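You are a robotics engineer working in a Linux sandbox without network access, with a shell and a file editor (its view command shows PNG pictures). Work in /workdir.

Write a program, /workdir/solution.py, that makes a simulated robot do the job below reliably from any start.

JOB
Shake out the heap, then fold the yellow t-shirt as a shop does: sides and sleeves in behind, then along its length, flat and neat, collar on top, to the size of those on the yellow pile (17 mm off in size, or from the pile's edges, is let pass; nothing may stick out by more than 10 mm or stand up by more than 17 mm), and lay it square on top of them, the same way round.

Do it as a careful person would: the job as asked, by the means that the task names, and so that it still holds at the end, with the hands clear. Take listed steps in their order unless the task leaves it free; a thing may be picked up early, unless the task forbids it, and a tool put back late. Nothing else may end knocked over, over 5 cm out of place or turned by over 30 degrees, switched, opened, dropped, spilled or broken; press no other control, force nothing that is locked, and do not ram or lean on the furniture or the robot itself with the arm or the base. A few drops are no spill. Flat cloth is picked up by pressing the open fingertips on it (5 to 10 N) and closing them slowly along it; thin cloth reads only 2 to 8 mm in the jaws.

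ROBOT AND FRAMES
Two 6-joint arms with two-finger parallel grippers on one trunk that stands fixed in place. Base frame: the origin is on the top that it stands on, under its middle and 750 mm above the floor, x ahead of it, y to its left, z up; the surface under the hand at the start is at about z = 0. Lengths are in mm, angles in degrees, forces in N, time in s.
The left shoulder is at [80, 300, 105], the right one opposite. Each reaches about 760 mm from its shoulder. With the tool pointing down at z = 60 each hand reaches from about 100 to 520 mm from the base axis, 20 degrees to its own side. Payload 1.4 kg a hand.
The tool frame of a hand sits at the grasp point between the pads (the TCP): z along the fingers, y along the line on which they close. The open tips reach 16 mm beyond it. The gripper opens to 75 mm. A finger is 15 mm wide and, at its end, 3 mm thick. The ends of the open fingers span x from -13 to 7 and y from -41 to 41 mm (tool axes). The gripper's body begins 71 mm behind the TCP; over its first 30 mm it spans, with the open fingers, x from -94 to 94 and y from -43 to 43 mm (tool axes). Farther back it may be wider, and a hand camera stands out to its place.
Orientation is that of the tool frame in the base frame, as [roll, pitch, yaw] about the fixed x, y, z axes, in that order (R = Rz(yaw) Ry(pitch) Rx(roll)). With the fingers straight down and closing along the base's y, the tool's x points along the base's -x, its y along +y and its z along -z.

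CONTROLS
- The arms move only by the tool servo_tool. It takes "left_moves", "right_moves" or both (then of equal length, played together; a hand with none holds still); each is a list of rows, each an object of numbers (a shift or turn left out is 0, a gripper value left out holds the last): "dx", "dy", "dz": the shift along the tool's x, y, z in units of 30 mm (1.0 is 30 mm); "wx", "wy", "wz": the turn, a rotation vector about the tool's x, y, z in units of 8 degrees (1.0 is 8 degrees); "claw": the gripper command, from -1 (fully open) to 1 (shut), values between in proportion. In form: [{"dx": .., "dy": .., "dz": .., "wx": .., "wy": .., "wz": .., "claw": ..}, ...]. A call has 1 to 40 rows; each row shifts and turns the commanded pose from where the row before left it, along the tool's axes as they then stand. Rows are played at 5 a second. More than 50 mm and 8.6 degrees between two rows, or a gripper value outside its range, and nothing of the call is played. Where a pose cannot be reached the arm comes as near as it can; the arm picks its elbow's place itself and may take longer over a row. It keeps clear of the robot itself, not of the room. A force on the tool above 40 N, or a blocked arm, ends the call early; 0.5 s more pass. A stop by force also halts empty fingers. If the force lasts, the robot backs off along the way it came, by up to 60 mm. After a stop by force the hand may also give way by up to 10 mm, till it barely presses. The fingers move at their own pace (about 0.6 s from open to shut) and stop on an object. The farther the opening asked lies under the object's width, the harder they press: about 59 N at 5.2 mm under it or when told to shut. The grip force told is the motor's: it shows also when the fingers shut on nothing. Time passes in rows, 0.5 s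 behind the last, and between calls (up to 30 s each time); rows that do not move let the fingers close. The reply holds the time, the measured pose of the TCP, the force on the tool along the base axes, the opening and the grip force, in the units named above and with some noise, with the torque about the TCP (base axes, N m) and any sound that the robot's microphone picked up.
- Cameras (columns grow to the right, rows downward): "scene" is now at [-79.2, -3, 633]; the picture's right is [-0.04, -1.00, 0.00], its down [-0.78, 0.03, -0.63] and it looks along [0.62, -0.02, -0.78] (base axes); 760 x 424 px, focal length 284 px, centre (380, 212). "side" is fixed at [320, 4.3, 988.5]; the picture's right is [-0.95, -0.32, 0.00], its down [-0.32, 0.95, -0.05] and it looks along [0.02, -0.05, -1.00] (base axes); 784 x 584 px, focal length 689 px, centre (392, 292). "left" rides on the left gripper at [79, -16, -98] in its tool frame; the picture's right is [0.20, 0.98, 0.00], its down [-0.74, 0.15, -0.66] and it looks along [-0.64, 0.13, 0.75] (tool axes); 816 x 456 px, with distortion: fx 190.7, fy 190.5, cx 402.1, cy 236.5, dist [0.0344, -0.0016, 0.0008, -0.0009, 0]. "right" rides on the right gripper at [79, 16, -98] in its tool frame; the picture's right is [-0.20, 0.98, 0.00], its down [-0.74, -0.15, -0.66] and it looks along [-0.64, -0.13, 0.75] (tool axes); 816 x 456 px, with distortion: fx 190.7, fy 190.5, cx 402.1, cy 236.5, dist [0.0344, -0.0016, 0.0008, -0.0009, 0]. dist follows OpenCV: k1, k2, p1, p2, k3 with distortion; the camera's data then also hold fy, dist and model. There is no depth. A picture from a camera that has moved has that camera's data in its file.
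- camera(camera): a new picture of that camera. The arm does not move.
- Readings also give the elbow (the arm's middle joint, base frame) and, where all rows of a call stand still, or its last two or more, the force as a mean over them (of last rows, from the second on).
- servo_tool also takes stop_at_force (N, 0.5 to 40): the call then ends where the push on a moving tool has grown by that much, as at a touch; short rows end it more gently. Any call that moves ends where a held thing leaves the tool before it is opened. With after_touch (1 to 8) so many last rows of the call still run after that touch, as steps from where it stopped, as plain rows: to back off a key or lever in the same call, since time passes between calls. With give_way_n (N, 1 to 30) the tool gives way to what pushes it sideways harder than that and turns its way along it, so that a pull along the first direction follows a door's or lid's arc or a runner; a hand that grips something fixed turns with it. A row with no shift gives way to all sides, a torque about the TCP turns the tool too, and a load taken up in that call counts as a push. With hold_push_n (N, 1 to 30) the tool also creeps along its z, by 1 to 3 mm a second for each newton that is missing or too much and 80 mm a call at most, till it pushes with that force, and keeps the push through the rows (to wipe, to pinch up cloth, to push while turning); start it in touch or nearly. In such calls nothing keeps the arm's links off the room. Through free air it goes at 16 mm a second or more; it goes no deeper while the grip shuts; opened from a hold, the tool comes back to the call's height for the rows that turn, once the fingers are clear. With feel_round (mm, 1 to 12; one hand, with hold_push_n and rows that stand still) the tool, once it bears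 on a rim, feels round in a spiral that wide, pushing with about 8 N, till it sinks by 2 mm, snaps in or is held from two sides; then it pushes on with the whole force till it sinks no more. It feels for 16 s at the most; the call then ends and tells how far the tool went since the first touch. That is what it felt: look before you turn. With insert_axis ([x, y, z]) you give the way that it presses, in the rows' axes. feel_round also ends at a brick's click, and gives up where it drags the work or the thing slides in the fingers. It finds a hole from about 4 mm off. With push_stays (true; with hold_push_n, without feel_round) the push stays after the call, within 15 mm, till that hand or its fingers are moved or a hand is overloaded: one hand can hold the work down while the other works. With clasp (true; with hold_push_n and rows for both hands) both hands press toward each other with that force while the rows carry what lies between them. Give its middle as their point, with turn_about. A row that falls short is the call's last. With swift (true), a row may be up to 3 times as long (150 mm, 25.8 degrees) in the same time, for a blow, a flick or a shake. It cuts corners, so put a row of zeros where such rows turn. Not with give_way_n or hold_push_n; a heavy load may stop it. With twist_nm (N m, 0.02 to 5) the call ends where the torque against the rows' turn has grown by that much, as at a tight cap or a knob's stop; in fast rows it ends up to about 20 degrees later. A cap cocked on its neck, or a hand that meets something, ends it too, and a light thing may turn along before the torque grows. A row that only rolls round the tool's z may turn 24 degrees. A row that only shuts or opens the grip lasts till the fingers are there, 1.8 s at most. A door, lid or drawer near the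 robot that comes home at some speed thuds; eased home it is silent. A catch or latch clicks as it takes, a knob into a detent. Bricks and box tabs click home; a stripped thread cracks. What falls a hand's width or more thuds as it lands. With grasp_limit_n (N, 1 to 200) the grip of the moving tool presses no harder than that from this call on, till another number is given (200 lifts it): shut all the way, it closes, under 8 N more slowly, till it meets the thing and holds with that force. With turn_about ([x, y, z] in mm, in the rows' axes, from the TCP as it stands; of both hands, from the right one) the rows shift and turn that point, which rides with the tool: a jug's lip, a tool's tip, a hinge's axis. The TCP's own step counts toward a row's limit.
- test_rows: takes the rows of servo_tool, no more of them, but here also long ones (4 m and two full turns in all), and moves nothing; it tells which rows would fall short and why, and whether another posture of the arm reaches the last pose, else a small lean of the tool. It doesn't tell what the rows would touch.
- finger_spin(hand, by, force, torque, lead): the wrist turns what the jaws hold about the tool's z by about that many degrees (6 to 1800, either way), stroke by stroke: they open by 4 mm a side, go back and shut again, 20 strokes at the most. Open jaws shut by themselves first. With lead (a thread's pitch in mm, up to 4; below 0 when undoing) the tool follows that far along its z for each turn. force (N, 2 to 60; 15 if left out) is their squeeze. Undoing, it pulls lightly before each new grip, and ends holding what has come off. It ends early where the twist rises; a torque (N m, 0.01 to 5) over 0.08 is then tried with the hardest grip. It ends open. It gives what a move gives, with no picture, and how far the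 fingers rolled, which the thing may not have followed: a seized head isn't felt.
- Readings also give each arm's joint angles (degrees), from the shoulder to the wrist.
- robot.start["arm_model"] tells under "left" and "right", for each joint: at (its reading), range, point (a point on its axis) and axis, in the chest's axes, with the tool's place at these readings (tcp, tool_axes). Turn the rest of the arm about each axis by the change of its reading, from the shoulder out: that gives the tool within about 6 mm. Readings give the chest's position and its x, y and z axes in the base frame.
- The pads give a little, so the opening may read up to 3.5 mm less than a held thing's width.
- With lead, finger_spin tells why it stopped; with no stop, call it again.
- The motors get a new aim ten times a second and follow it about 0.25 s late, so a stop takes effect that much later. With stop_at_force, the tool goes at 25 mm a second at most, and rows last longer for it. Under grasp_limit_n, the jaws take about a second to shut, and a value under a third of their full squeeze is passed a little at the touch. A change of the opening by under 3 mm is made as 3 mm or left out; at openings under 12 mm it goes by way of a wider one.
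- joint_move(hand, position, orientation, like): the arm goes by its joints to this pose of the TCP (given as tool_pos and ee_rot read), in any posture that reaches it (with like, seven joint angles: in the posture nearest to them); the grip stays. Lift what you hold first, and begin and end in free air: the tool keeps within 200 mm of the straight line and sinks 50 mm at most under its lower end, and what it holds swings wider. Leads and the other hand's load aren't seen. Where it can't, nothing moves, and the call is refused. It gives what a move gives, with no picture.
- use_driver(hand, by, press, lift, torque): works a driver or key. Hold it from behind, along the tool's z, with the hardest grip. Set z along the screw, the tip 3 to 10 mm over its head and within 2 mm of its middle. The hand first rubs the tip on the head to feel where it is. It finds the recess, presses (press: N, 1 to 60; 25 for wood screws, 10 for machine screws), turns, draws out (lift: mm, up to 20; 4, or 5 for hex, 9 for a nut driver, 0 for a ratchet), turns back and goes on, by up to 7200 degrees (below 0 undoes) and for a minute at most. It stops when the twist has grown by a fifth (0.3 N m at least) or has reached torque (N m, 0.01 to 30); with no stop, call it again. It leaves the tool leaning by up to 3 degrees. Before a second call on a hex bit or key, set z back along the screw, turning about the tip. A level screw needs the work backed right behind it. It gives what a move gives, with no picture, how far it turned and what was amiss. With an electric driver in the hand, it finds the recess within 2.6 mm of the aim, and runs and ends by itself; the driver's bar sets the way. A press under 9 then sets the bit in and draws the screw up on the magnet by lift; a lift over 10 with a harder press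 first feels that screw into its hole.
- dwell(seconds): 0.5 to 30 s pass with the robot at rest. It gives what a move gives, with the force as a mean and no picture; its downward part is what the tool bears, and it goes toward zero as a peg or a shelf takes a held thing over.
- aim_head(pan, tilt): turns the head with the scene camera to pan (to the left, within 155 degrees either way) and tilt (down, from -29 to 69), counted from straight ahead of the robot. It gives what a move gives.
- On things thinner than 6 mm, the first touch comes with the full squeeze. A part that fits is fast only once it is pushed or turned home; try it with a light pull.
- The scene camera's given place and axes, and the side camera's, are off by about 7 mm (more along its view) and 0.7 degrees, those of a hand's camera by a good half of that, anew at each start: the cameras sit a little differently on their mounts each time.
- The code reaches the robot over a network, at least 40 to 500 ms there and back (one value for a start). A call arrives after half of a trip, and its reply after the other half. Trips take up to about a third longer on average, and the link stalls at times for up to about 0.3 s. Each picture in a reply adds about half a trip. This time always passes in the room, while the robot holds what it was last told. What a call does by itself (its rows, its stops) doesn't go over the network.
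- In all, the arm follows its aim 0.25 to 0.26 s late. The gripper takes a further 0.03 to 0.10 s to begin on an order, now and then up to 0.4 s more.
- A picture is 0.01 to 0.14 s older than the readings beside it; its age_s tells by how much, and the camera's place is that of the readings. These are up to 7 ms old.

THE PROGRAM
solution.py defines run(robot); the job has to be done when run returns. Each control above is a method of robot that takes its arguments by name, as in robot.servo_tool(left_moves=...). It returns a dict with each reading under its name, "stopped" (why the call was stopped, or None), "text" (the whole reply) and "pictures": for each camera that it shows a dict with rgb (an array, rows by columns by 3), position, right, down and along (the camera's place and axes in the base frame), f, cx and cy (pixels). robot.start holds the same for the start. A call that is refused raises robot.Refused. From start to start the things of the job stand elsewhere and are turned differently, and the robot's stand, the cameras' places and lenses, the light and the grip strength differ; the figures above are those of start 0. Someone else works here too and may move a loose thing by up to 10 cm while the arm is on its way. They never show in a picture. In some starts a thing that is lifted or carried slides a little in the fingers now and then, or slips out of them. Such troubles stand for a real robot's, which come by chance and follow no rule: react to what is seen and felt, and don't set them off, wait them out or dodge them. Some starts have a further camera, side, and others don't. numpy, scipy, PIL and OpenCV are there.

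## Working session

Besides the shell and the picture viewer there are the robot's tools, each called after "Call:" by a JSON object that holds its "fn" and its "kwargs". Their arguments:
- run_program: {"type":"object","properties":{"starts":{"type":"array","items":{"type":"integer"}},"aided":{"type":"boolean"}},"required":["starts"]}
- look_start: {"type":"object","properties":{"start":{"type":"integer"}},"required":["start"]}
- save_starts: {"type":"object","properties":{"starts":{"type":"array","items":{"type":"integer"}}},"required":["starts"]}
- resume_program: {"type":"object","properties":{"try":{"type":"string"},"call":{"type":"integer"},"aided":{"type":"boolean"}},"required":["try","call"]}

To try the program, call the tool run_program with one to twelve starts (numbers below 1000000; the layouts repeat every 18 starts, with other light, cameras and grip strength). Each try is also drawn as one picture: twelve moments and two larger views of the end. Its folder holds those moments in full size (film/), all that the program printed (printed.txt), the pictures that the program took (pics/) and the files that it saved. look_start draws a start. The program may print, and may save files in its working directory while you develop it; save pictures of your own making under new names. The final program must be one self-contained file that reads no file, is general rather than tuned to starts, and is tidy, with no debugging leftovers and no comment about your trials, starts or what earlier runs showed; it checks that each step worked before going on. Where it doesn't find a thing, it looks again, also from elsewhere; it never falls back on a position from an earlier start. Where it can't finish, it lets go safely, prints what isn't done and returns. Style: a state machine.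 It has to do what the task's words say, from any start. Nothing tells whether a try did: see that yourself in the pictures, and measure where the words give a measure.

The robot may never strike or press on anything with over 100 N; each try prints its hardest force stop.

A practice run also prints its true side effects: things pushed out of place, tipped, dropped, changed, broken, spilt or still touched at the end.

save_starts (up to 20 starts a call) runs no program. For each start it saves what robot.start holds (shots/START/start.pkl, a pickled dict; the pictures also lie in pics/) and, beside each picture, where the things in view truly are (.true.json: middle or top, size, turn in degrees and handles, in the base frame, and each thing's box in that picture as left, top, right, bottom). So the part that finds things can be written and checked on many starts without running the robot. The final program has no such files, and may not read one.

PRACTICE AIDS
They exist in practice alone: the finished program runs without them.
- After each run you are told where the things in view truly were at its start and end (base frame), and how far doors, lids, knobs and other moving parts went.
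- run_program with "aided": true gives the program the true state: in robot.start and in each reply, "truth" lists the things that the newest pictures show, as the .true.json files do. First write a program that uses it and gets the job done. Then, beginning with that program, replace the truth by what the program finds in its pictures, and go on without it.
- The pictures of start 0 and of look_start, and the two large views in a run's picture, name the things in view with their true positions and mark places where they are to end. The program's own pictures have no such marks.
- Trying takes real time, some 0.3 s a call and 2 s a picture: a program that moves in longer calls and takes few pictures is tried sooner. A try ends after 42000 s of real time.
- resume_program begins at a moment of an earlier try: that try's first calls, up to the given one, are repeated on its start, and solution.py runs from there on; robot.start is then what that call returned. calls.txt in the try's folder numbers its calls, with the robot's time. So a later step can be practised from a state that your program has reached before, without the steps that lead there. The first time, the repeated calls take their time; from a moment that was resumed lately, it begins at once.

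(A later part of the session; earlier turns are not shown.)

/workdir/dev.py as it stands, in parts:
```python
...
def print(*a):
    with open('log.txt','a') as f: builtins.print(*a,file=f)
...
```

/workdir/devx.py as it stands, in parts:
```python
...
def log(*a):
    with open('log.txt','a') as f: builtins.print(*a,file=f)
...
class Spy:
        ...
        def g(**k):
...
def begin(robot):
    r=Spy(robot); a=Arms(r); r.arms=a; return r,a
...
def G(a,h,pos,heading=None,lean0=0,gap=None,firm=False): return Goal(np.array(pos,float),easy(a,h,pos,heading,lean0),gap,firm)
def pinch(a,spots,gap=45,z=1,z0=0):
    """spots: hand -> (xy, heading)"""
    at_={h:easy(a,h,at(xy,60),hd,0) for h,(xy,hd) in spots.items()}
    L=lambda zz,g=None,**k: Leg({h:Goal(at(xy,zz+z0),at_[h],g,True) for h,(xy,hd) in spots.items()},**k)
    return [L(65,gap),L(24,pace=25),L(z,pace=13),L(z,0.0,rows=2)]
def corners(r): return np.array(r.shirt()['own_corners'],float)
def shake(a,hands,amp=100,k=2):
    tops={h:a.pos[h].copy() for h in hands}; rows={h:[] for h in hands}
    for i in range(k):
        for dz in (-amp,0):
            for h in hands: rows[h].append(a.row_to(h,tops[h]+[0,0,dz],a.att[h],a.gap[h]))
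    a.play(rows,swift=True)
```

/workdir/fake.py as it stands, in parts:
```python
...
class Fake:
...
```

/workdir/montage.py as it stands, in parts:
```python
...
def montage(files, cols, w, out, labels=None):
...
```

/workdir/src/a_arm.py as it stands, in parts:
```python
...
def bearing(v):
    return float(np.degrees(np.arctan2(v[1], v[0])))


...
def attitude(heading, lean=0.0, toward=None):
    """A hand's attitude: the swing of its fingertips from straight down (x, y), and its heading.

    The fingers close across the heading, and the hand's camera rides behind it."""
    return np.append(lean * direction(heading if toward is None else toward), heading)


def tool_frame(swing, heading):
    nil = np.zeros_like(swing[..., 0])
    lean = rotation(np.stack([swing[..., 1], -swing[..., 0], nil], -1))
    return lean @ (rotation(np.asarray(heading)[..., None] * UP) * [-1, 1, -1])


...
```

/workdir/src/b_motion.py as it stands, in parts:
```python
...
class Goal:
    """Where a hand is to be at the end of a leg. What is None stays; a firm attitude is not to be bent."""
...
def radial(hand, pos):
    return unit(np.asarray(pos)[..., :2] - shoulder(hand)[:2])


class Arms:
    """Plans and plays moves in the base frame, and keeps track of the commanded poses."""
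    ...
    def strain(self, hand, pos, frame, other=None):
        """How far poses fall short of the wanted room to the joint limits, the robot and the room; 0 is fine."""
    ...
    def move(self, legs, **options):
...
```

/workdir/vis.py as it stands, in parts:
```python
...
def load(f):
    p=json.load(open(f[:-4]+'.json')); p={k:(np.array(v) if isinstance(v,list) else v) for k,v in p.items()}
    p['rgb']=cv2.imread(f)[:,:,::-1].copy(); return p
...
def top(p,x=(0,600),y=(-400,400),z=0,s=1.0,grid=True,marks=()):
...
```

View /workdir/v/a.png

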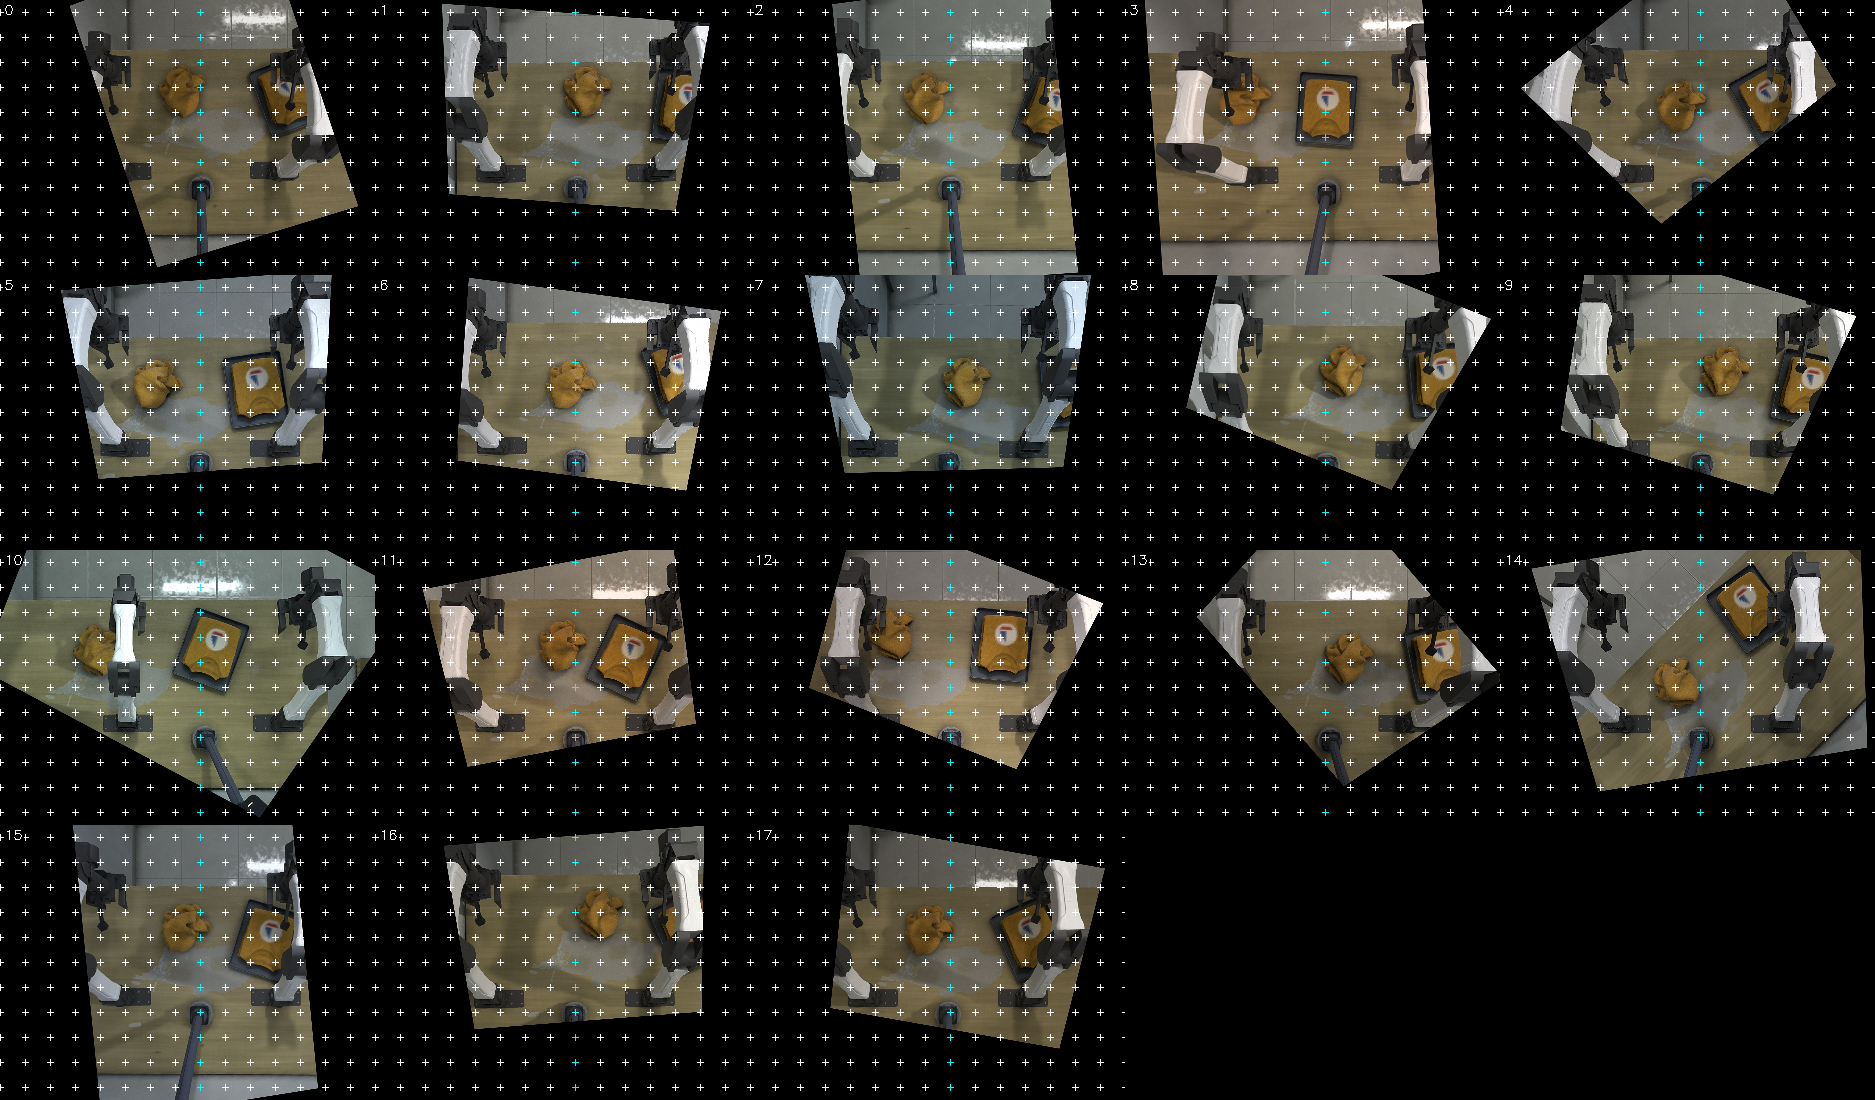

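Call:
{"fn": "resume_program", "kwargs": {"try": "010_start26", "call": 34, "aided": true}}

```text
start 26: the program ran to its end; ended at 78 s after 5 calls; force stops 0; side effects: none; picture: runs/011_start26/film.png
truly, at the start (base frame, mm): yellow t-shirt middle [366.0, -66.0, 33.0], its own corners (two of the hem, then the upper outer ends) [[378.0, -44.0, 1.0], [378.0, -96.0, 2.0], [414.0, -143.0, 1.0], [309.0, -27.0, 1.0]], the middle of its top edge [373.0, -91.0, 69.0], 18% lying open; folded yellow t-shirt middle [338.0, -446.0, 35.0], turned 96.0 degrees; folded yellow t-shirt middle [334.0, -445.0, 14.0], turned 95.0 degrees; stock tray middle [337.0, -443.0, 11.0], turned 96.0 degrees
truly, at the end (base frame, mm): yellow t-shirt middle [264.0, -31.0, 8.0], its own corners (two of the hem, then the upper outer ends) [[400.0, -103.0, 2.0], [489.0, 63.0, 6.0], [217.0, 148.0, 10.0], [209.0, -128.0, 21.0]], the middle of its top edge [172.0, 7.0, 16.0], 70% lying open; folded yellow t-shirt middle [338.0, -446.0, 35.0], turned 96.0 degrees; folded yellow t-shirt middle [334.0, -445.0, 14.0], turned 95.0 degrees; stock tray middle [337.0, -443.0, 11.0], turned 96.0 degrees
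```

```bash
cd /workdir; cat runs/011*/log.txt; python3 -c "
from vis import *; from montage import montage
f=sorted(glob.glob('runs/011*/pics/*side.png'))[-1]
cv2.imwrite('v/b.png',top(load(f),(50,560),(-300,300),3,0.6))"
```

```text
#1 [34s t=72.8] servo_tool   | l18 [133, 111, 32] e[3, -1, 2] a[3, -4, -55] F[0, 0, 1] g2.6/11 | r18 [133, -108, 30] e[3, 4, 0] a[8, 18, 47] F[3, 2, 2] g3.8/14
#2 [43s t=74.1] aim_head  
#3 [55s t=77.3] servo_tool   | l12 [330, 352, 221] e[0, 2, 1] a[29, 5, 10] F[-2, -1, -2] g39.7/0 | r12 [327, -352, 219] e[-3, -2, -1] a[29, -5, -10] F[-3, 1, -4] g40.0/0
#4 [56s t=] camera scene  [[400, -103, 2], [489, 63, 6], [217, 148, 10], [209, -128, 21]] n[172, 7, 16] open 0.7 top 44.0
#5 [56s t=] camera side  [[400, -103, 2], [489, 63, 6], [217, 148, 10], [209, -128, 21]] n[172, 7, 16] open 0.7 top 44.0
```

View /workdir/v/b.png

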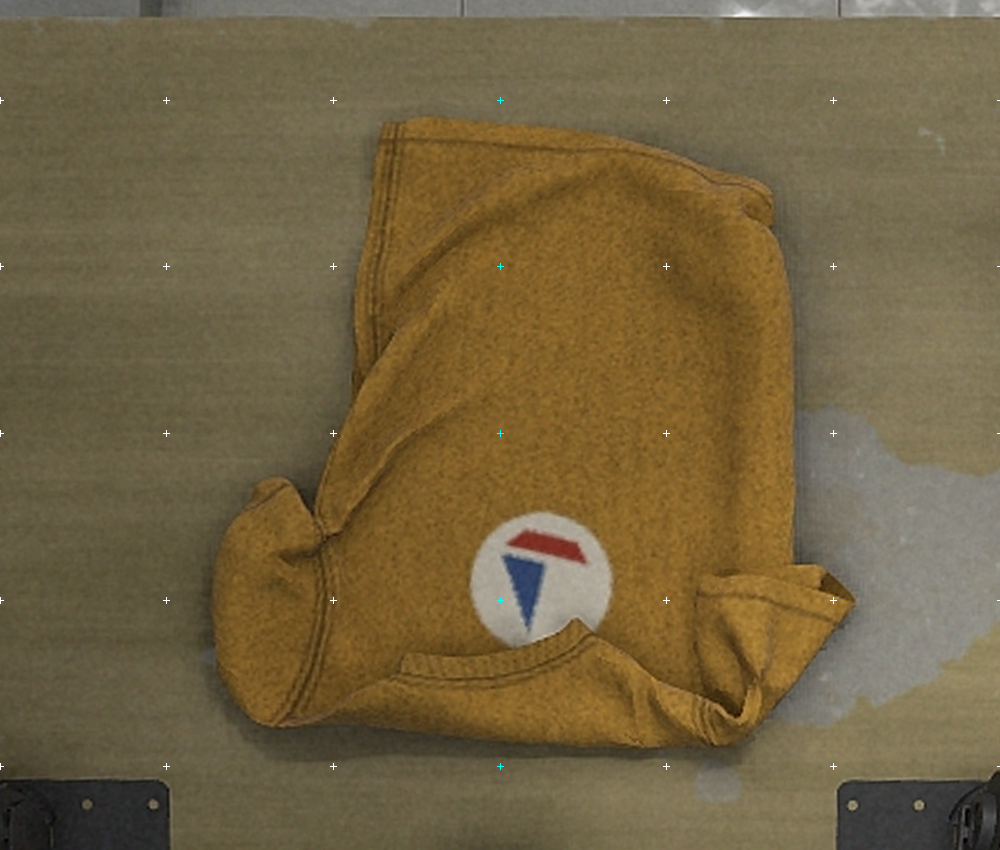

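```bash
cd /workdir && cat >> devx.py <<'EOF'
def away(a): return Leg({h:G(a,h,[330,SIDE[h]*330,230],None,30) for h in HANDS})
def taut(a,limit=270):
    for i in range(8):
        e=sum(SIDE[h]*(a.pos[h][1]-a.tcp(h)[1]) for h in HANDS)
        if e>16 or a.pos['left'][1]>limit: break
        a.move([Leg({h:Goal(a.pos[h]+[0,SIDE[h]*9,0]) for h in HANDS})])
    return (a.tcp('left')[1]-a.tcp('right')[1])/2
EOF
cat > solution.py <<'EOF'
exec(open('/workdir/devx.py').read())
def run(robot):
    r,a=begin(robot); a.walls=[(np.array([0,1.]),425)]
    r.camera(camera='scene'); c=corners(r)
    a.move([Leg({'right':Goal(gap=45)}),Leg({'right':Goal(a.pos['right']+[0,-10,50])}),Leg({'right':G(a,'right',[390,-130,120],20,10)})]+pinch(a,{'right':((415,-108),5)},gap=40))
    half=185
    def both(x,z,lean,hd=None,**k): return Leg({h:G(a,h,[x,SIDE[h]*half,z],None,lean) for h in HANDS},**k)
    a.move([Leg({'right':Goal(at(a.pos['right'],70))}),both(380,230,40),both(400,400,70)])
    half=taut(a)+4
    r.aim_head(pan=0,tilt=45); r.camera(camera='scene')
    shake(a,HANDS); r.camera(camera='scene')
    a.move([both(500,370,60),both(500,290,50),both(240,45,0),both(200,30,0)])
    r.aim_head(pan=0,tilt=58)
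    a.move([Leg({h:Goal(gap=40) for h in HANDS}),Leg({h:Goal(a.pos[h]+[0,0,90]) for h in HANDS}),away(a)])
    r.camera(camera='scene'); r.camera(camera='side')
EOF
cat > last.py <<'EOF'
import sys
from vis import *; from montage import montage
run=glob.glob(f'runs/{sys.argv[1]}*')[0]; print(open(run+'/log.txt').read())
fs=sorted(glob.glob(run+'/pics/*.png'))[1:]
if len(sys.argv)>2: fs=fs[-int(sys.argv[2]):]
ims=[top(load(f),(30,580),(-330,330),3,1.0) if 'side' in f else (cv2.imread(f)[:,130:640] if 'scene' in f else cv2.imread(f)) for f in fs]
montage(ims,min(3,len(ims)),600,'v/a.png',[f[-14:] for f in fs])
EOF
```

```text
(no output)
```

Call:
{"fn": "resume_program", "kwargs": {"try": "005_start26", "call": 24, "aided": true}}

```text
start 26: the program ran to its end; ended at 70 s after 15 calls; force stops 0; side effects: none; picture: runs/012_start26/film.png
truly, at the start (base frame, mm): yellow t-shirt middle [366.0, -66.0, 33.0], its own corners (two of the hem, then the upper outer ends) [[378.0, -44.0, 1.0], [378.0, -96.0, 2.0], [414.0, -143.0, 1.0], [309.0, -27.0, 1.0]], the middle of its top edge [373.0, -91.0, 69.0], 18% lying open; folded yellow t-shirt middle [338.0, -446.0, 35.0], turned 96.0 degrees; folded yellow t-shirt middle [334.0, -445.0, 14.0], turned 95.0 degrees; stock tray middle [337.0, -443.0, 11.0], turned 96.0 degrees
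truly, at the end (base frame, mm): yellow t-shirt middle [256.0, 16.0, 6.0], its own corners (two of the hem, then the upper outer ends) [[440.0, -130.0, 2.0], [412.0, 169.0, 15.0], [173.0, 232.0, 12.0], [221.0, -216.0, 1.0]], the middle of its top edge [308.0, 25.0, 6.0], 65% lying open; folded yellow t-shirt middle [338.0, -446.0, 35.0], turned 96.0 degrees; folded yellow t-shirt middle [334.0, -445.0, 14.0], turned 95.0 degrees; stock tray middle [337.0, -443.0, 11.0], turned 96.0 degrees
```

```bash
cd /workdir; python3 last.py 012 3
```

```text
#1 [2s t=] camera scene  [[236, -219, 73], [329, -48, 18], [229, 211, 72], [413, -99, 1]] n[402, 146, 10] open 0.5 top 100.0
#2 [90s t=52.9] servo_tool   | r16 [414, -104, 19] e[-1, 4, 18] a[0, 0, 5] F[1, 1, 10] g3.5/17
#3 [123s t=56.4] servo_tool   | l13 [397, 179, 394] e[-3, -6, -6] a[66, -22, -19] F[2, -1, 4] g4.5/56 | r13 [399, -184, 392] e[-1, 1, -8] a[66, 22, 19] F[-1, 0, -1] g3.2/16
#4 [131s t=57.3] servo_tool   | l1 [398, 187, 395] e[-2, -7, -5] a[66, -22, -19] F[0, -2, 0] g4.5/56 | r1 [400, -192, 395] e[0, 2, -5] a[66, 22, 19] F[-2, 1, -2] g3.2/15
#5 [138s t=58.1] servo_tool   | l1 [400, 195, 396] e[0, -8, -4] a[66, -22, -19] F[1, -2, 0] g4.5/56 | r1 [401, -200, 396] e[1, 3, -4] a[66, 22, 19] F[1, 2, 0] g3.2/16
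#6 [146s t=58.9] servo_tool   | l1 [398, 202, 398] e[-2, -10, -2] a[66, -22, -19] F[0, -1, -2] g4.5/56 | r1 [400, -206, 395] e[0, 6, -5] a[66, 22, 19] F[1, 2, 2] g3.2/16
#7 [155s t=60.1] aim_head  
#8 [156s t=] camera scene  [[405, -137, 110], [410, 140, 135], [399, 202, 380], [405, -218, 380]] n[441, 7, 263] open 0.16 top 420.0
#9 [168s t=61.7] servo_tool   | l4 [400, 204, 396] e[0, -8, -4] a[66, -22, -19] F[1, -1, -2] g4.5/56 | r4 [397, -205, 398] e[-3, 7, -2] a[66, 22, 19] F[0, 0, -1] g3.2/16
#10 [170s t=] camera scene  [[402, -138, 110], [402, 152, 129], [402, 204, 378], [401, -216, 380]] n[456, 7, 268] open 0.19 top 421.0
#11 [211s t=65.6] servo_tool   | l15 [204, 200, 28] e[4, -8, -2] a[-8, 5, -33] F[0, -2, 1] g4.5/56 | r15 [205, -202, 26] e[5, 6, -4] a[-8, -5, 33] F[0, 1, 0] g3.5/16
#12 [224s t=66.9] aim_head  
#13 [243s t=69.9] servo_tool   | l10 [328, 330, 230] e[-2, 0, 0] a[35, 4, 6] F[2, 1, 2] g39.7/0 | r10 [327, -331, 228] e[-3, -1, -2] a[35, -4, -6] F[0, 0, 0] g40.3/0
#14 [244s t=] camera scene  [[440, -130, 2], [412, 169, 15], [173, 232, 12], [221, -216, 1]] n[308, 25, 6] open 0.65 top 34.0
#15 [244s t=] camera side  [[440, -130, 2], [412, 169, 15], [173, 232, 12], [221, -216, 1]] n[308, 25, 6] open 0.65 top 34.0
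```

View /workdir/v/a.png

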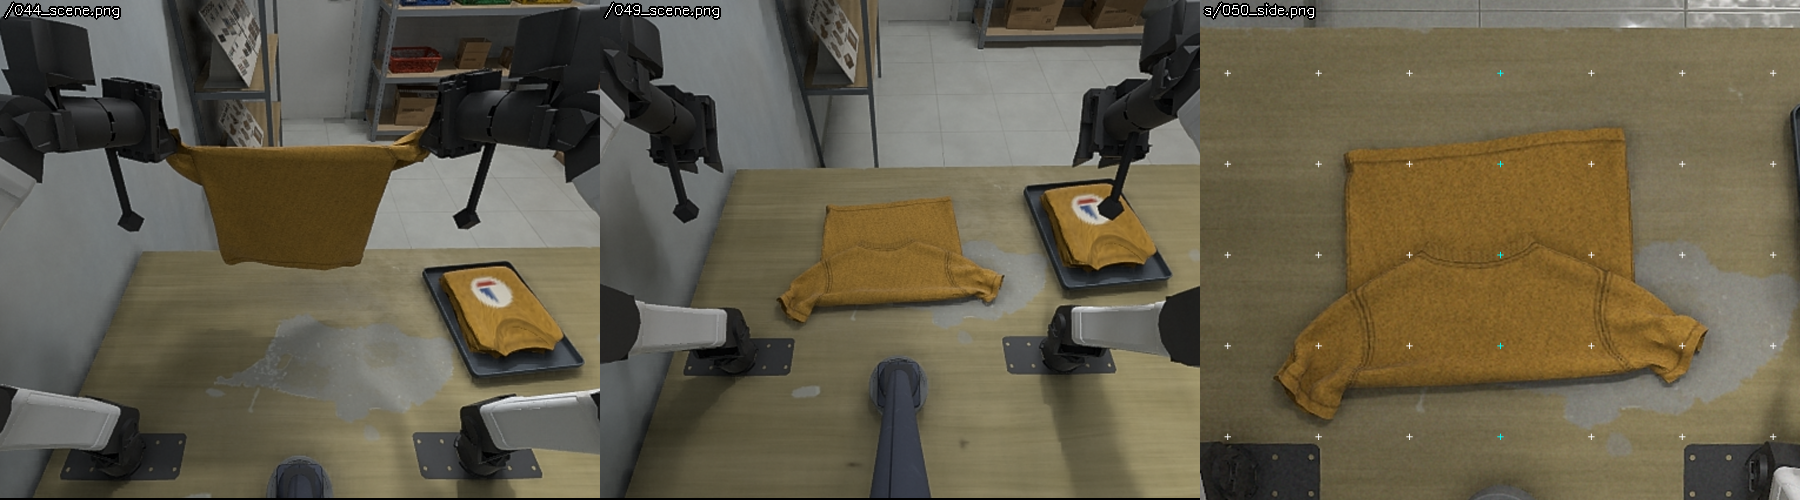

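```bash
cd /workdir && cat > solution.py <<'EOF'
exec(open('/workdir/devx.py').read())
def run(robot):
    r,a=begin(robot); a.walls=[(np.array([0,1.]),425)]
    a.move([Leg({'left':G(a,'left',[400,170,120],-45),'right':G(a,'right',[420,-130,120],45)})]+pinch(a,{'left':((404,160),-45),'right':((430,-125),45)},gap=40))
    half=138
    def both(x,z,lean,hd=None,**k): return Leg({h:G(a,h,[x,SIDE[h]*half,z],None,lean) for h in HANDS},**k)
    a.move([Leg({h:Goal(at(a.pos[h],70)) for h in HANDS}),both(380,250,40),both(400,490,80)])
    half=taut(a)+3
    r.aim_head(pan=0,tilt=45); r.camera(camera='scene')
    shake(a,HANDS); r.camera(camera='scene')
    a.move([both(500,460,70),both(500,400,60),both(150,45,0),both(90,30,0)])
    r.aim_head(pan=0,tilt=58);r.camera(camera='scene'); r.camera(camera='side')
    a.move([Leg({h:Goal(gap=40) for h in HANDS}),Leg({h:Goal(a.pos[h]+[0,0,70]) for h in HANDS}),away(a)])
    r.camera(camera='scene'); r.camera(camera='side')
EOF
python3 fake.py "((330,330,230),(330,-330,230),40)" | grep -v '>>' | tail -7
```

```text
#9 [0s t=12.1] servo_tool   | l1 [400, 201, 490] e[0, 0, 0] a[72, -34, -25] F[0, 0, 0] g4/0 | r1 [400, -201, 490] e[0, 0, 0] a[72, 34, 25] F[0, 0, 0] g4/0
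#10 [0s t=12.8] servo_tool   | l1 [400, 210, 490] e[0, 0, 0] a[72, -34, -25] F[0, 0, 0] g4/0 | r1 [400, -210, 490] e[0, 0, 0] a[72, 34, 25] F[0, 0, 0] g4/0
#11 [0s t=12.8] aim_head  
#12 [0s t=12.8] camera scene 
#13 [0s t=14.1] servo_tool   | l4 [400, 210, 490] e[0, 0, 0] a[72, -34, -25] F[0, 0, 0] g4/0 | r4 [400, -210, 490] e[0, 0, 0] a[72, 34, 25] F[0, 0, 0] g4/0
#14 [0s t=14.1] camera scene 
Traceback (most recent call last):
  File "/workdir/fake.py", line 24, in <module>
    try: ns['run'](Fake(*eval(sys.argv[1]) if len(sys.argv)>1 else ()))
         ~~~~~~~~~^^^^^^^^^^^^^^^^^^^^^^^^^^^^^^^^^^^^^^^^^^^^^^^^^^^^^
  File "<string>", line 11, in run
  File "/workdir/src/b_motion.py", line 145, in move
    raise Trouble("no clear way for the arm")
Trouble: no clear way for the arm
```

Call:
{"fn": "resume_program", "kwargs": {"try": "012_start26", "call": 39, "aided": true}}

```text
start 26: the program crashed; ended at 94 s after 10 calls; force stops 0; side effects: rs tee is still touched; picture: runs/013_start26/film.png
truly, at the start (base frame, mm): yellow t-shirt middle [366.0, -66.0, 33.0], its own corners (two of the hem, then the upper outer ends) [[378.0, -44.0, 1.0], [378.0, -96.0, 2.0], [414.0, -143.0, 1.0], [309.0, -27.0, 1.0]], the middle of its top edge [373.0, -91.0, 69.0], 18% lying open; folded yellow t-shirt middle [338.0, -446.0, 35.0], turned 96.0 degrees; folded yellow t-shirt middle [334.0, -445.0, 14.0], turned 95.0 degrees; stock tray middle [337.0, -443.0, 11.0], turned 96.0 degrees
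truly, at the end (base frame, mm): yellow t-shirt middle [415.0, 8.0, 278.0], its own corners (two of the hem, then the upper outer ends) [[408.0, -152.0, 492.0], [392.0, 163.0, 480.0], [432.0, 162.0, 152.0], [436.0, -160.0, 139.0]], the middle of its top edge [437.0, 14.0, 76.0], 11% lying open
Traceback (most recent call last):
  File "solution.py", line 11, in run
    a.move([both(500,460,70),both(500,400,60),both(150,45,0),both(90,30,0)])
    ~~~~~~^^^^^^^^^^^^^^^^^^^^^^^^^^^^^^^^^^^^^^^^^^^^^^^^^^^^^^^^^^^^^^^^^^
  File "/workdir/src/b_motion.py", line 145, in move
    raise Trouble("no clear way for the arm")
<run_path>.Trouble: no clear way for the arm
```

```bash
cd /workdir; python3 last.py 013 6
```

```text
#1 [112s t=83.7] servo_tool   | l16 [402, 157, 16] e[-2, -3, 16] a[0, 0, -45] F[0, 0, 7] g3.2/12 | r16 [433, -124, 18] e[3, 1, 17] a[0, 0, 45] F[0, 1, 5] g2.6/17
#2 [137s t=87.2] servo_tool   | l14 [398, 137, 487] e[-2, -1, -3] a[72, -34, -25] F[2, -2, 5] g3.2/12 | r14 [400, -138, 488] e[0, 0, -2] a[72, 34, 25] F[0, 0, -4] g2.6/17
#3 [142s t=88.1] servo_tool   | l1 [398, 145, 487] e[-2, -2, -3] a[72, -34, -25] F[2, -3, 6] g3.2/12 | r1 [401, -145, 488] e[1, 2, -2] a[72, 34, 25] F[2, 2, 5] g2.6/17
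#4 [147s t=88.9] servo_tool   | l1 [398, 151, 487] e[-2, -5, -3] a[72, -34, -25] F[0, -2, -4] g3.2/12 | r1 [401, -153, 489] e[1, 3, -1] a[72, 34, 25] F[2, 1, 3] g2.6/17
#5 [152s t=89.8] servo_tool   | l1 [398, 157, 488] e[-2, -8, -2] a[72, -34, -25] F[2, -4, 4] g3.2/12 | r1 [400, -160, 490] e[0, 5, 0] a[72, 34, 25] F[-1, 2, -3] g2.6/16
#6 [157s t=90.6] servo_tool   | l1 [397, 162, 487] e[-3, -12, -3] a[72, -34, -25] F[2, -6, 3] g3.2/12 | r1 [399, -163, 490] e[-1, 11, 0] a[72, 34, 25] F[0, 4, 1] g2.6/17
#7 [162s t=91.8] aim_head  
#8 [164s t=] camera scene  [[408, -152, 486], [394, 163, 476], [434, 168, 152], [431, -157, 135]] n[438, 19, 73] open 0.12 top 503.0
#9 [176s t=93.6] servo_tool   | l4 [395, 162, 490] e[-5, -12, 0] a[72, -34, -25] F[-2, -3, -6] g3.2/12 | r4 [399, -163, 496] e[-1, 11, 6] a[72, 34, 25] F[0, 1, -6] g2.6/17
#10 [177s t=] camera scene  [[408, -152, 492], [392, 163, 480], [431, 162, 152], [441, -167, 143]] n[454, 12, 81] open 0.13 top 507.0
```

View /workdir/v/a.png

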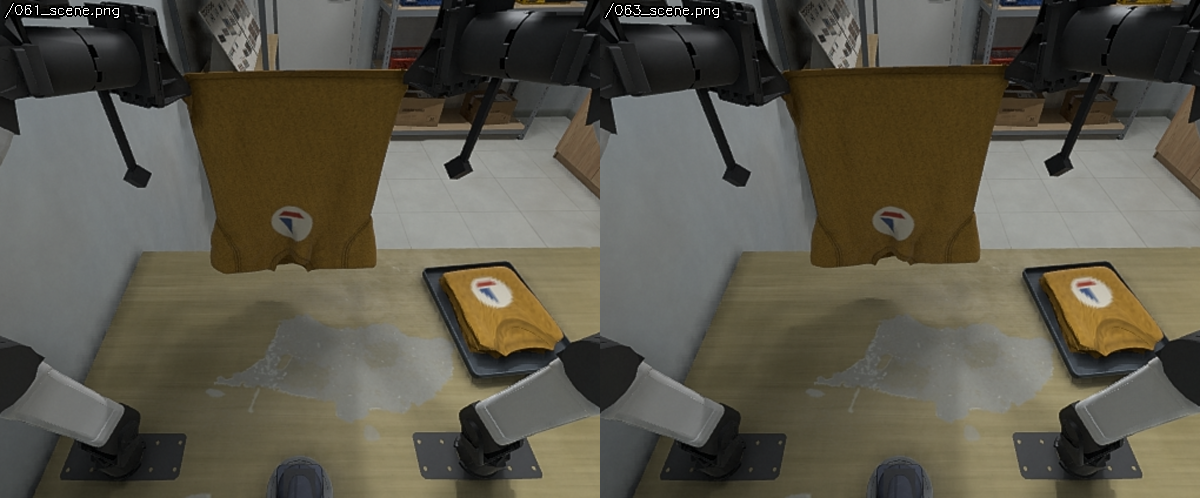

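```bash
cd /workdir && python3 -c "
exec(open('devx.py').read())
from fake import Fake
a=Arms(Fake((330,330,230),(330,-330,230),40)); a.walls=[(np.array([0,1.]),420)]
print('   ',[f'{y:6d}' for y in range(260,-261,-40)])
for x in range(60,561,25):
    row=[]
    for y in range(260,-261,-40):
        p=np.array([x,y,25.]); b=bearing(radial('left',p))
        L,T=np.meshgrid(np.arange(-30,56,5.),np.arange(-48,49,12.),indexing='ij')
        fr=tool_frame(L[...,None]*np.stack([np.cos(np.radians(b+T)),np.sin(np.radians(b+T))],-1),b+T)
        s=a.strain('left',p,fr); c=s*100+abs(L)/10+abs(T)/30; i=np.unravel_index(c.argmin(),c.shape)
        row.append(f'{L[i]:3.0f}{T[i]:+3.0f}' if s[i]==0 else (f' s{s[i]:.1f} ' if s[i]<1.3 else '   -  '))
    print(f'{x:3d}',row)
" | tr -d "',"
```

```text
    [   260    220    180    140    100     60     20    -20    -60   -100   -140   -180   -220   -260]
 60 [   -      -      -    s0.9   s0.7   s0.2   s1.1   s0.6   s0.2    5-12    -      -      -      -  ]
 85 [   -      -      -    s0.7    0+48  30-48 -25+48 -10+36   0 +0   0-12  s1.2     -      -      -  ]
110 [   -      -      -    s0.1    0 +0   0+36   0+36   0+12   0 +0   0-24  s0.6     -      -      -  ]
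135 [ s1.0   s0.8   s0.5    0+12   0 +0   0 +0   0 +0   0 +0   0 +0   0+12  10-36  s0.9   s1.3     -  ]
160 [-15+36   0+36   0+24   0 +0   0 +0   0 +0   0 +0   0 +0   0 +0   0 +0   0+48  20-48  s0.5   s0.8 ]
185 [  0+36   0+36   0+12   0 +0   0 +0   0 +0   0 +0   0 +0   0 +0   0 +0   5 +0  15+24  35-48  s0.3 ]
210 [  0+24   0+24   0 +0   0 +0   0 +0   0 +0   0 +0   0 +0   0 +0   0 +0   5 +0  15 +0  25 +0  35-12]
235 [  0+12   0 +0   0 +0   0 +0   0 +0   0 +0   0 +0   0 +0   0 +0   0 +0  10 +0  15 +0  25 +0  35 +0]
260 [  0 +0   0 +0   0 +0   0 +0   0 +0   0 +0   0 +0   0 +0   0 +0   0 +0  10 +0  20 +0  25 +0  35 +0]
285 [  0 +0   0 +0   0 +0   0 +0   0 +0   0 +0   0 +0   0 +0   0 +0   5 +0  15 +0  20 +0  30 +0  s0.0 ]
310 [  0 +0   0 +0   0 +0   0 +0   0 +0   0 +0   0 +0   0 +0   0 +0   5 +0  15 +0  25 +0  30 +0  40 +0]
335 [  0 +0   0 +0   0 +0   0 +0   0 +0   0 +0   0 +0   0 +0   5 +0  10 +0  20 +0  25 +0  35 +0  40 +0]
360 [  0 +0   0 +0   0 +0   0 +0   0 +0   0 +0   0 +0   0 +0   5 +0  15 +0  20 +0  30 +0  35 +0  45 +0]
385 [  0 +0   0 +0   0 +0   0 +0   0 +0   0 +0   0 +0   5 +0  10 +0  20 +0  25 +0  30 +0  40 +0  s0.1 ]
410 [  0 +0   0 +0   0 +0   0 +0   0 +0   0 +0   0 +0  10 +0  15 +0  20 +0  30 +0  35 +0  45 +0  s0.3 ]
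435 [  0 +0   0 +0   0 +0   0 +0   0 +0   0 +0   5 +0  s0.0   20 +0  25 +0  30 +0  40 +0  45 +0  s0.5 ]
460 [  0 +0   0 +0   0 +0   0 +0   0 +0   5 +0  10 +0  15 +0  25 +0  30 +0  35 +0  40 +0  s0.3   s1.0 ]
485 [  0 +0   0 +0   0 +0   5 +0   5 +0  10 +0  15 +0  20 +0  25 +0  35 +0  40 +0  45 +0  s0.4   s1.3 ]
510 [  0-12   5 +0   5 +0  10 +0  10 +0  15 +0  20 +0  25 +0  30 +0  35 +0  45 +0  s0.3   s1.0     -  ]
535 [ 10 +0  10 +0  10 +0  15 +0  20 +0  20 +0  25 +0  30 +0  35 +0  40 +0  s0.1   s0.6     -      -  ]
560 [ 15 +0  15 +0  15 +0  20 +0  25 +0  25 +0  30 +0  35 +0  40 +0  45 +0  s0.3   s1.0     -      -  ]
```

```bash
cd /workdir && cat > solution.py <<'EOF'
exec(open('/workdir/devx.py').read())
def run(robot):
    r,a=begin(robot); a.walls=[(np.array([0,1.]),425)]
    def both(x,z,lean,half=162,**k): return Leg({h:G(a,h,[x,SIDE[h]*half,z],None,lean) for h in HANDS},**k)
    a.move([both(500,460,70),both(500,400,60),both(190,60,0,155),Leg({h:Goal(np.array([135,SIDE[h]*145,30]),attitude(-SIDE[h]*52)) for h in HANDS})])
    r.aim_head(pan=0,tilt=58);r.camera(camera='scene'); r.camera(camera='side')
    a.move([Leg({h:Goal(gap=40) for h in HANDS}),Leg({h:Goal(a.pos[h]+[0,0,70]) for h in HANDS}),away(a)])
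    r.camera(camera='scene'); r.camera(camera='side')
EOF
python3 fake.py "((400,162,230),(400,-162,230),4)" | grep -v '>>' | tail -7
```

```text
#2 [0s t=6.1] aim_head  
#3 [0s t=6.1] camera scene 
#4 [0s t=6.1] camera side 
#5 [0s t=8.8] servo_tool   | l11 [330, 330, 230] e[0, 0, 0] a[30, 3, 6] F[0, 0, 0] g40.0/0 | r11 [330, -330, 230] e[0, 0, 0] a[30, -3, -6] F[0, 0, 0] g40.0/0
#6 [0s t=8.8] camera scene 
#7 [0s t=8.8] camera side 
```

Call:
{"fn": "resume_program", "kwargs": {"try": "013_start26", "call": 49, "aided": true}}

```text
start 26: the program ran to its end; ended at 103 s after 7 calls; force stops 0; side effects: none; picture: runs/014_start26/film.png
truly, at the start (base frame, mm): yellow t-shirt middle [366.0, -66.0, 33.0], its own corners (two of the hem, then the upper outer ends) [[378.0, -44.0, 1.0], [378.0, -96.0, 2.0], [414.0, -143.0, 1.0], [309.0, -27.0, 1.0]], the middle of its top edge [373.0, -91.0, 69.0], 18% lying open; folded yellow t-shirt middle [338.0, -446.0, 35.0], turned 96.0 degrees; folded yellow t-shirt middle [334.0, -445.0, 14.0], turned 95.0 degrees; stock tray middle [337.0, -443.0, 11.0], turned 96.0 degrees
truly, at the end (base frame, mm): yellow t-shirt middle [339.0, 5.0, 5.0], its own corners (two of the hem, then the upper outer ends) [[116.0, -143.0, 13.0], [120.0, 156.0, 12.0], [435.0, 201.0, 22.0], [465.0, -198.0, 8.0]], the middle of its top edge [540.0, 9.0, 2.0], 92% lying open; folded yellow t-shirt middle [338.0, -446.0, 35.0], turned 96.0 degrees; folded yellow t-shirt middle [334.0, -445.0, 14.0], turned 95.0 degrees; stock tray middle [337.0, -443.0, 11.0], turned 96.0 degrees
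```

```bash
cd /workdir; python3 last.py 014 3
```

```text
#1 [37s t=98.0] servo_tool   | l18 [146, 143, 28] e[10, -2, -2] a[0, 0, -52] F[2, -2, 1] g3.2/11 | r18 [141, -146, 27] e[6, -1, -3] a[0, 0, 52] F[2, 1, 3] g2.6/16
#2 [50s t=99.3] aim_head  
#3 [52s t=] camera scene  [[140, -148, 7], [150, 151, 30], [435, 201, 22], [465, -199, 8]] n[540, 9, 2] open 0.87 top 35.0
#4 [54s t=] camera side  [[140, -148, 7], [150, 151, 30], [435, 201, 22], [465, -199, 8]] n[540, 9, 2] open 0.87 top 35.0
#5 [72s t=102.7] servo_tool   | l11 [327, 340, 232] e[-3, 10, 2] a[30, 3, 6] F[-2, -2, -5] g40.0/0 | r11 [324, -343, 227] e[-6, -13, -3] a[30, -3, -6] F[-2, 1, -4] g40.3/0
#6 [73s t=] camera scene  [[116, -143, 13], [120, 156, 12], [435, 201, 22], [465, -198, 8]] n[540, 9, 2] open 0.92 top 35.0
#7 [73s t=] camera side  [[116, -143, 13], [120, 156, 12], [435, 201, 22], [465, -198, 8]] n[540, 9, 2] open 0.92 top 35.0
```

View /workdir/v/a.png

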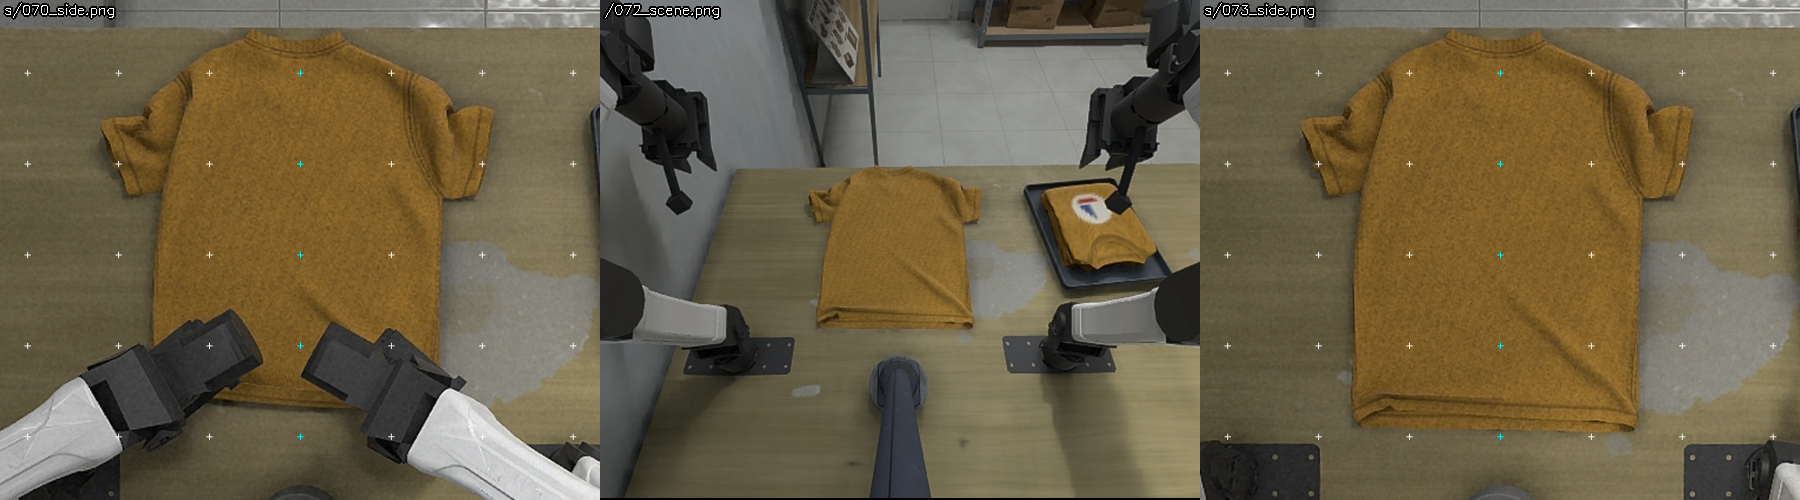

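```bash
cd /workdir && cat >> devx.py <<'EOF'
def arc(a,ends,height,zend=30,n=4):
    """ends: hand -> (xy, att or None)"""
    legs=[]; p0={h:a.pos[h][:2].copy() for h in ends}; a0={h:a.att[h].copy() for h in ends}
    for k in range(1,n+1):
        f=(1-np.cos(np.pi*k/n))/2; g={}
        for h,(xy,att) in ends.items():
            R=np.linalg.norm(xy-p0[h])/2
            g[h]=Goal(at(p0[h]+f*(np.array(xy)-p0[h]),zend+height*R*np.sin(np.pi*k/n)),None if att is None else a0[h]+f*(att-a0[h]))
        legs.append(Leg(g,pace=35))
    return legs
def let_go(a,hands,gap=30,up=70): return [Leg({h:Goal(gap=gap) for h in hands}),Leg({h:Goal(a.pos[h]+[0,0,up]) for h in hands})]
EOF
cat > solution.py <<'EOF'
exec(open('/workdir/devx.py').read())
def run(robot):
    r,a=begin(robot); a.walls=[(np.array([0,1.]),425)]
    for near,far,s,H,T,y0 in (('left','right',1,(140,140),(410,197),3),('right','left',-1,(138,-134),(412,-193),3)):
        a.move([Leg({near:G(a,near,[200,s*170,130],-s*45),far:G(a,far,[380,0,160],None,20)}),Leg({near:G(a,near,at(H,100),-s*50),far:G(a,far,at(T,100),s*60)})]+pinch(a,{near:(H,-s*50),far:(T,s*60)},gap=36))
        a.move(arc(a,{near:(np.array([H[0],y0+s*52]),attitude(-s*50)),far:(np.array([T[0],y0-s*18]),attitude(s*60,15))},0.7))
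        r.camera(camera='side')
        a.move(let_go(a,HANDS)+[away(a)])
        r.camera(camera='side')
    r.camera(camera='scene')
EOF
python3 fake.py "((330,330,230),(330,-330,230),40)" | grep -v '>>' | tail -12
```

```text
#1 [0s t=5.1] servo_tool   | l23 [140, 140, 1] e[0, 0, 0] a[0, 0, -50] F[0, 0, 0] g4/0 | r23 [410, 197, 1] e[0, 0, 0] a[20, 35, 60] F[0, 0, 0] g4/0
#2 [0s t=7.8] servo_tool   | l11 [140, 55, 30] e[0, 0, 0] a[0, 0, -50] F[0, 0, 0] g4/0 | r11 [410, -15, 30] e[0, 0, 0] a[8, 13, 60] F[0, 0, 0] g4/0
#3 [0s t=7.8] camera side 
#4 [0s t=10.7] servo_tool   | l12 [330, 330, 230] e[0, 0, 0] a[30, 3, 6] F[0, 0, 0] g30.0/0 | r12 [330, -330, 230] e[0, 0, 0] a[30, -3, -6] F[0, 0, 0] g30.0/0
#5 [0s t=10.7] camera side 
#6 [0s t=15.2] servo_tool   | l20 [412, -193, 1] e[0, 0, 0] a[20, -35, -60] F[0, 0, 0] g4/0 | r20 [138, -134, 1] e[0, 0, 0] a[0, 0, 50] F[0, 0, 0] g4/0
#7 [0s t=17.9] servo_tool   | l11 [412, 21, 30] e[0, 0, 0] a[8, -13, -60] F[0, 0, 0] g4/0 | r11 [138, -49, 30] e[0, 0, 0] a[0, 0, 50] F[0, 0, 0] g4/0
#8 [0s t=17.9] camera side 
#9 [0s t=20.8] servo_tool   | l12 [330, 330, 230] e[0, 0, 0] a[30, 3, 6] F[0, 0, 0] g30.0/0 | r12 [330, -330, 230] e[0, 0, 0] a[30, -3, -6] F[0, 0, 0] g30.0/0
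#10 [0s t=20.8] camera side 
#11 [0s t=20.8] camera scene 
```

Call:
{"fn": "resume_program", "kwargs": {"try": "014_start26", "call": 56, "aided": true}}

```text
start 26: the program ran to its end; ended at 141 s after 11 calls; force stops 0; side effects: none; picture: runs/015_start26/film.png
truly, at the start (base frame, mm): yellow t-shirt middle [366.0, -66.0, 33.0], its own corners (two of the hem, then the upper outer ends) [[378.0, -44.0, 1.0], [378.0, -96.0, 2.0], [414.0, -143.0, 1.0], [309.0, -27.0, 1.0]], the middle of its top edge [373.0, -91.0, 69.0], 18% lying open; folded yellow t-shirt middle [338.0, -446.0, 35.0], turned 96.0 degrees; folded yellow t-shirt middle [334.0, -445.0, 14.0], turned 95.0 degrees; stock tray middle [337.0, -443.0, 11.0], turned 96.0 degrees
truly, at the end (base frame, mm): yellow t-shirt middle [325.0, 4.0, 11.0], its own corners (two of the hem, then the upper outer ends) [[111.0, -60.0, 22.0], [128.0, 72.0, 7.0], [383.0, 7.0, 20.0], [418.0, 53.0, 39.0]], the middle of its top edge [527.0, 2.0, 2.0], 45% lying open; folded yellow t-shirt middle [338.0, -446.0, 35.0], turned 96.0 degrees; folded yellow t-shirt middle [334.0, -445.0, 14.0], turned 95.0 degrees; stock tray middle [337.0, -443.0, 11.0], turned 96.0 degrees
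```

```bash
cd /workdir; python3 last.py 015 5
```

```text
#1 [80s t=112.5] servo_tool   | l20 [137, 137, 19] e[-3, -3, 18] a[0, 0, -50] F[-1, 0, 18] g2.6/43 | r20 [417, 206, 23] e[7, 9, 22] a[20, 35, 60] F[1, 1, 2] g2.6/56
#2 [104s t=115.3] servo_tool   | l11 [141, 54, 31] e[1, -1, 1] a[0, 0, -50] F[0, 3, 0] g2.2/43 | r11 [411, -11, 33] e[1, 4, 3] a[8, 13, 60] F[3, 3, 0] g2.2/56
#3 [106s t=] camera side  [[109, -140, 11], [127, 77, 4], [401, 5, 17], [460, -200, 12]] n[533, 17, 2] open 0.69 top 41.0
#4 [156s t=123.3] servo_tool   | l12 [329, 331, 229] e[-1, 1, -1] a[30, 3, 6] F[1, -1, 0] g30.4/0 | r12 [333, -332, 230] e[3, -2, 0] a[30, -3, -6] F[-2, 1, -3] g30.4/0
#5 [157s t=] camera side  [[109, -140, 11], [129, 78, 7], [392, 6, 22], [460, -200, 12]] n[533, 17, 2] open 0.7 top 40.0
#6 [182s t=129.1] servo_tool   | l20 [420, -202, 25] e[8, -9, 24] a[20, -35, -60] F[2, -1, 3] g2.6/49 | r20 [135, -130, 20] e[-3, 4, 19] a[0, 0, 50] F[1, 0, 16] g3.2/39
#7 [210s t=131.9] servo_tool   | l11 [415, 16, 34] e[3, -4, 4] a[8, -13, -60] F[1, -2, 3] g2.6/49 | r11 [140, -47, 34] e[2, 2, 4] a[0, 0, 50] F[0, 0, 1] g3.2/38
#8 [212s t=] camera side  [[116, -59, 18], [128, 72, 7], [386, 10, 17], [427, -2, 18]] n[527, 2, 2] open 0.44 top 40.0
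#9 [303s t=140.3] servo_tool   | l12 [334, 329, 231] e[4, -1, 1] a[30, 3, 6] F[-2, 0, -4] g30.4/0 | r12 [331, -330, 230] e[1, 0, 0] a[30, -3, -6] F[-2, -1, -2] g30.1/0
#10 [304s t=] camera side  [[111, -60, 22], [128, 72, 7], [383, 7, 20], [418, 53, 39]] n[527, 2, 2] open 0.45 top 43.0
#11 [304s t=] camera scene  [[111, -60, 22], [128, 72, 7], [383, 7, 20], [418, 53, 39]] n[527, 2, 2] open 0.45 top 43.0
```

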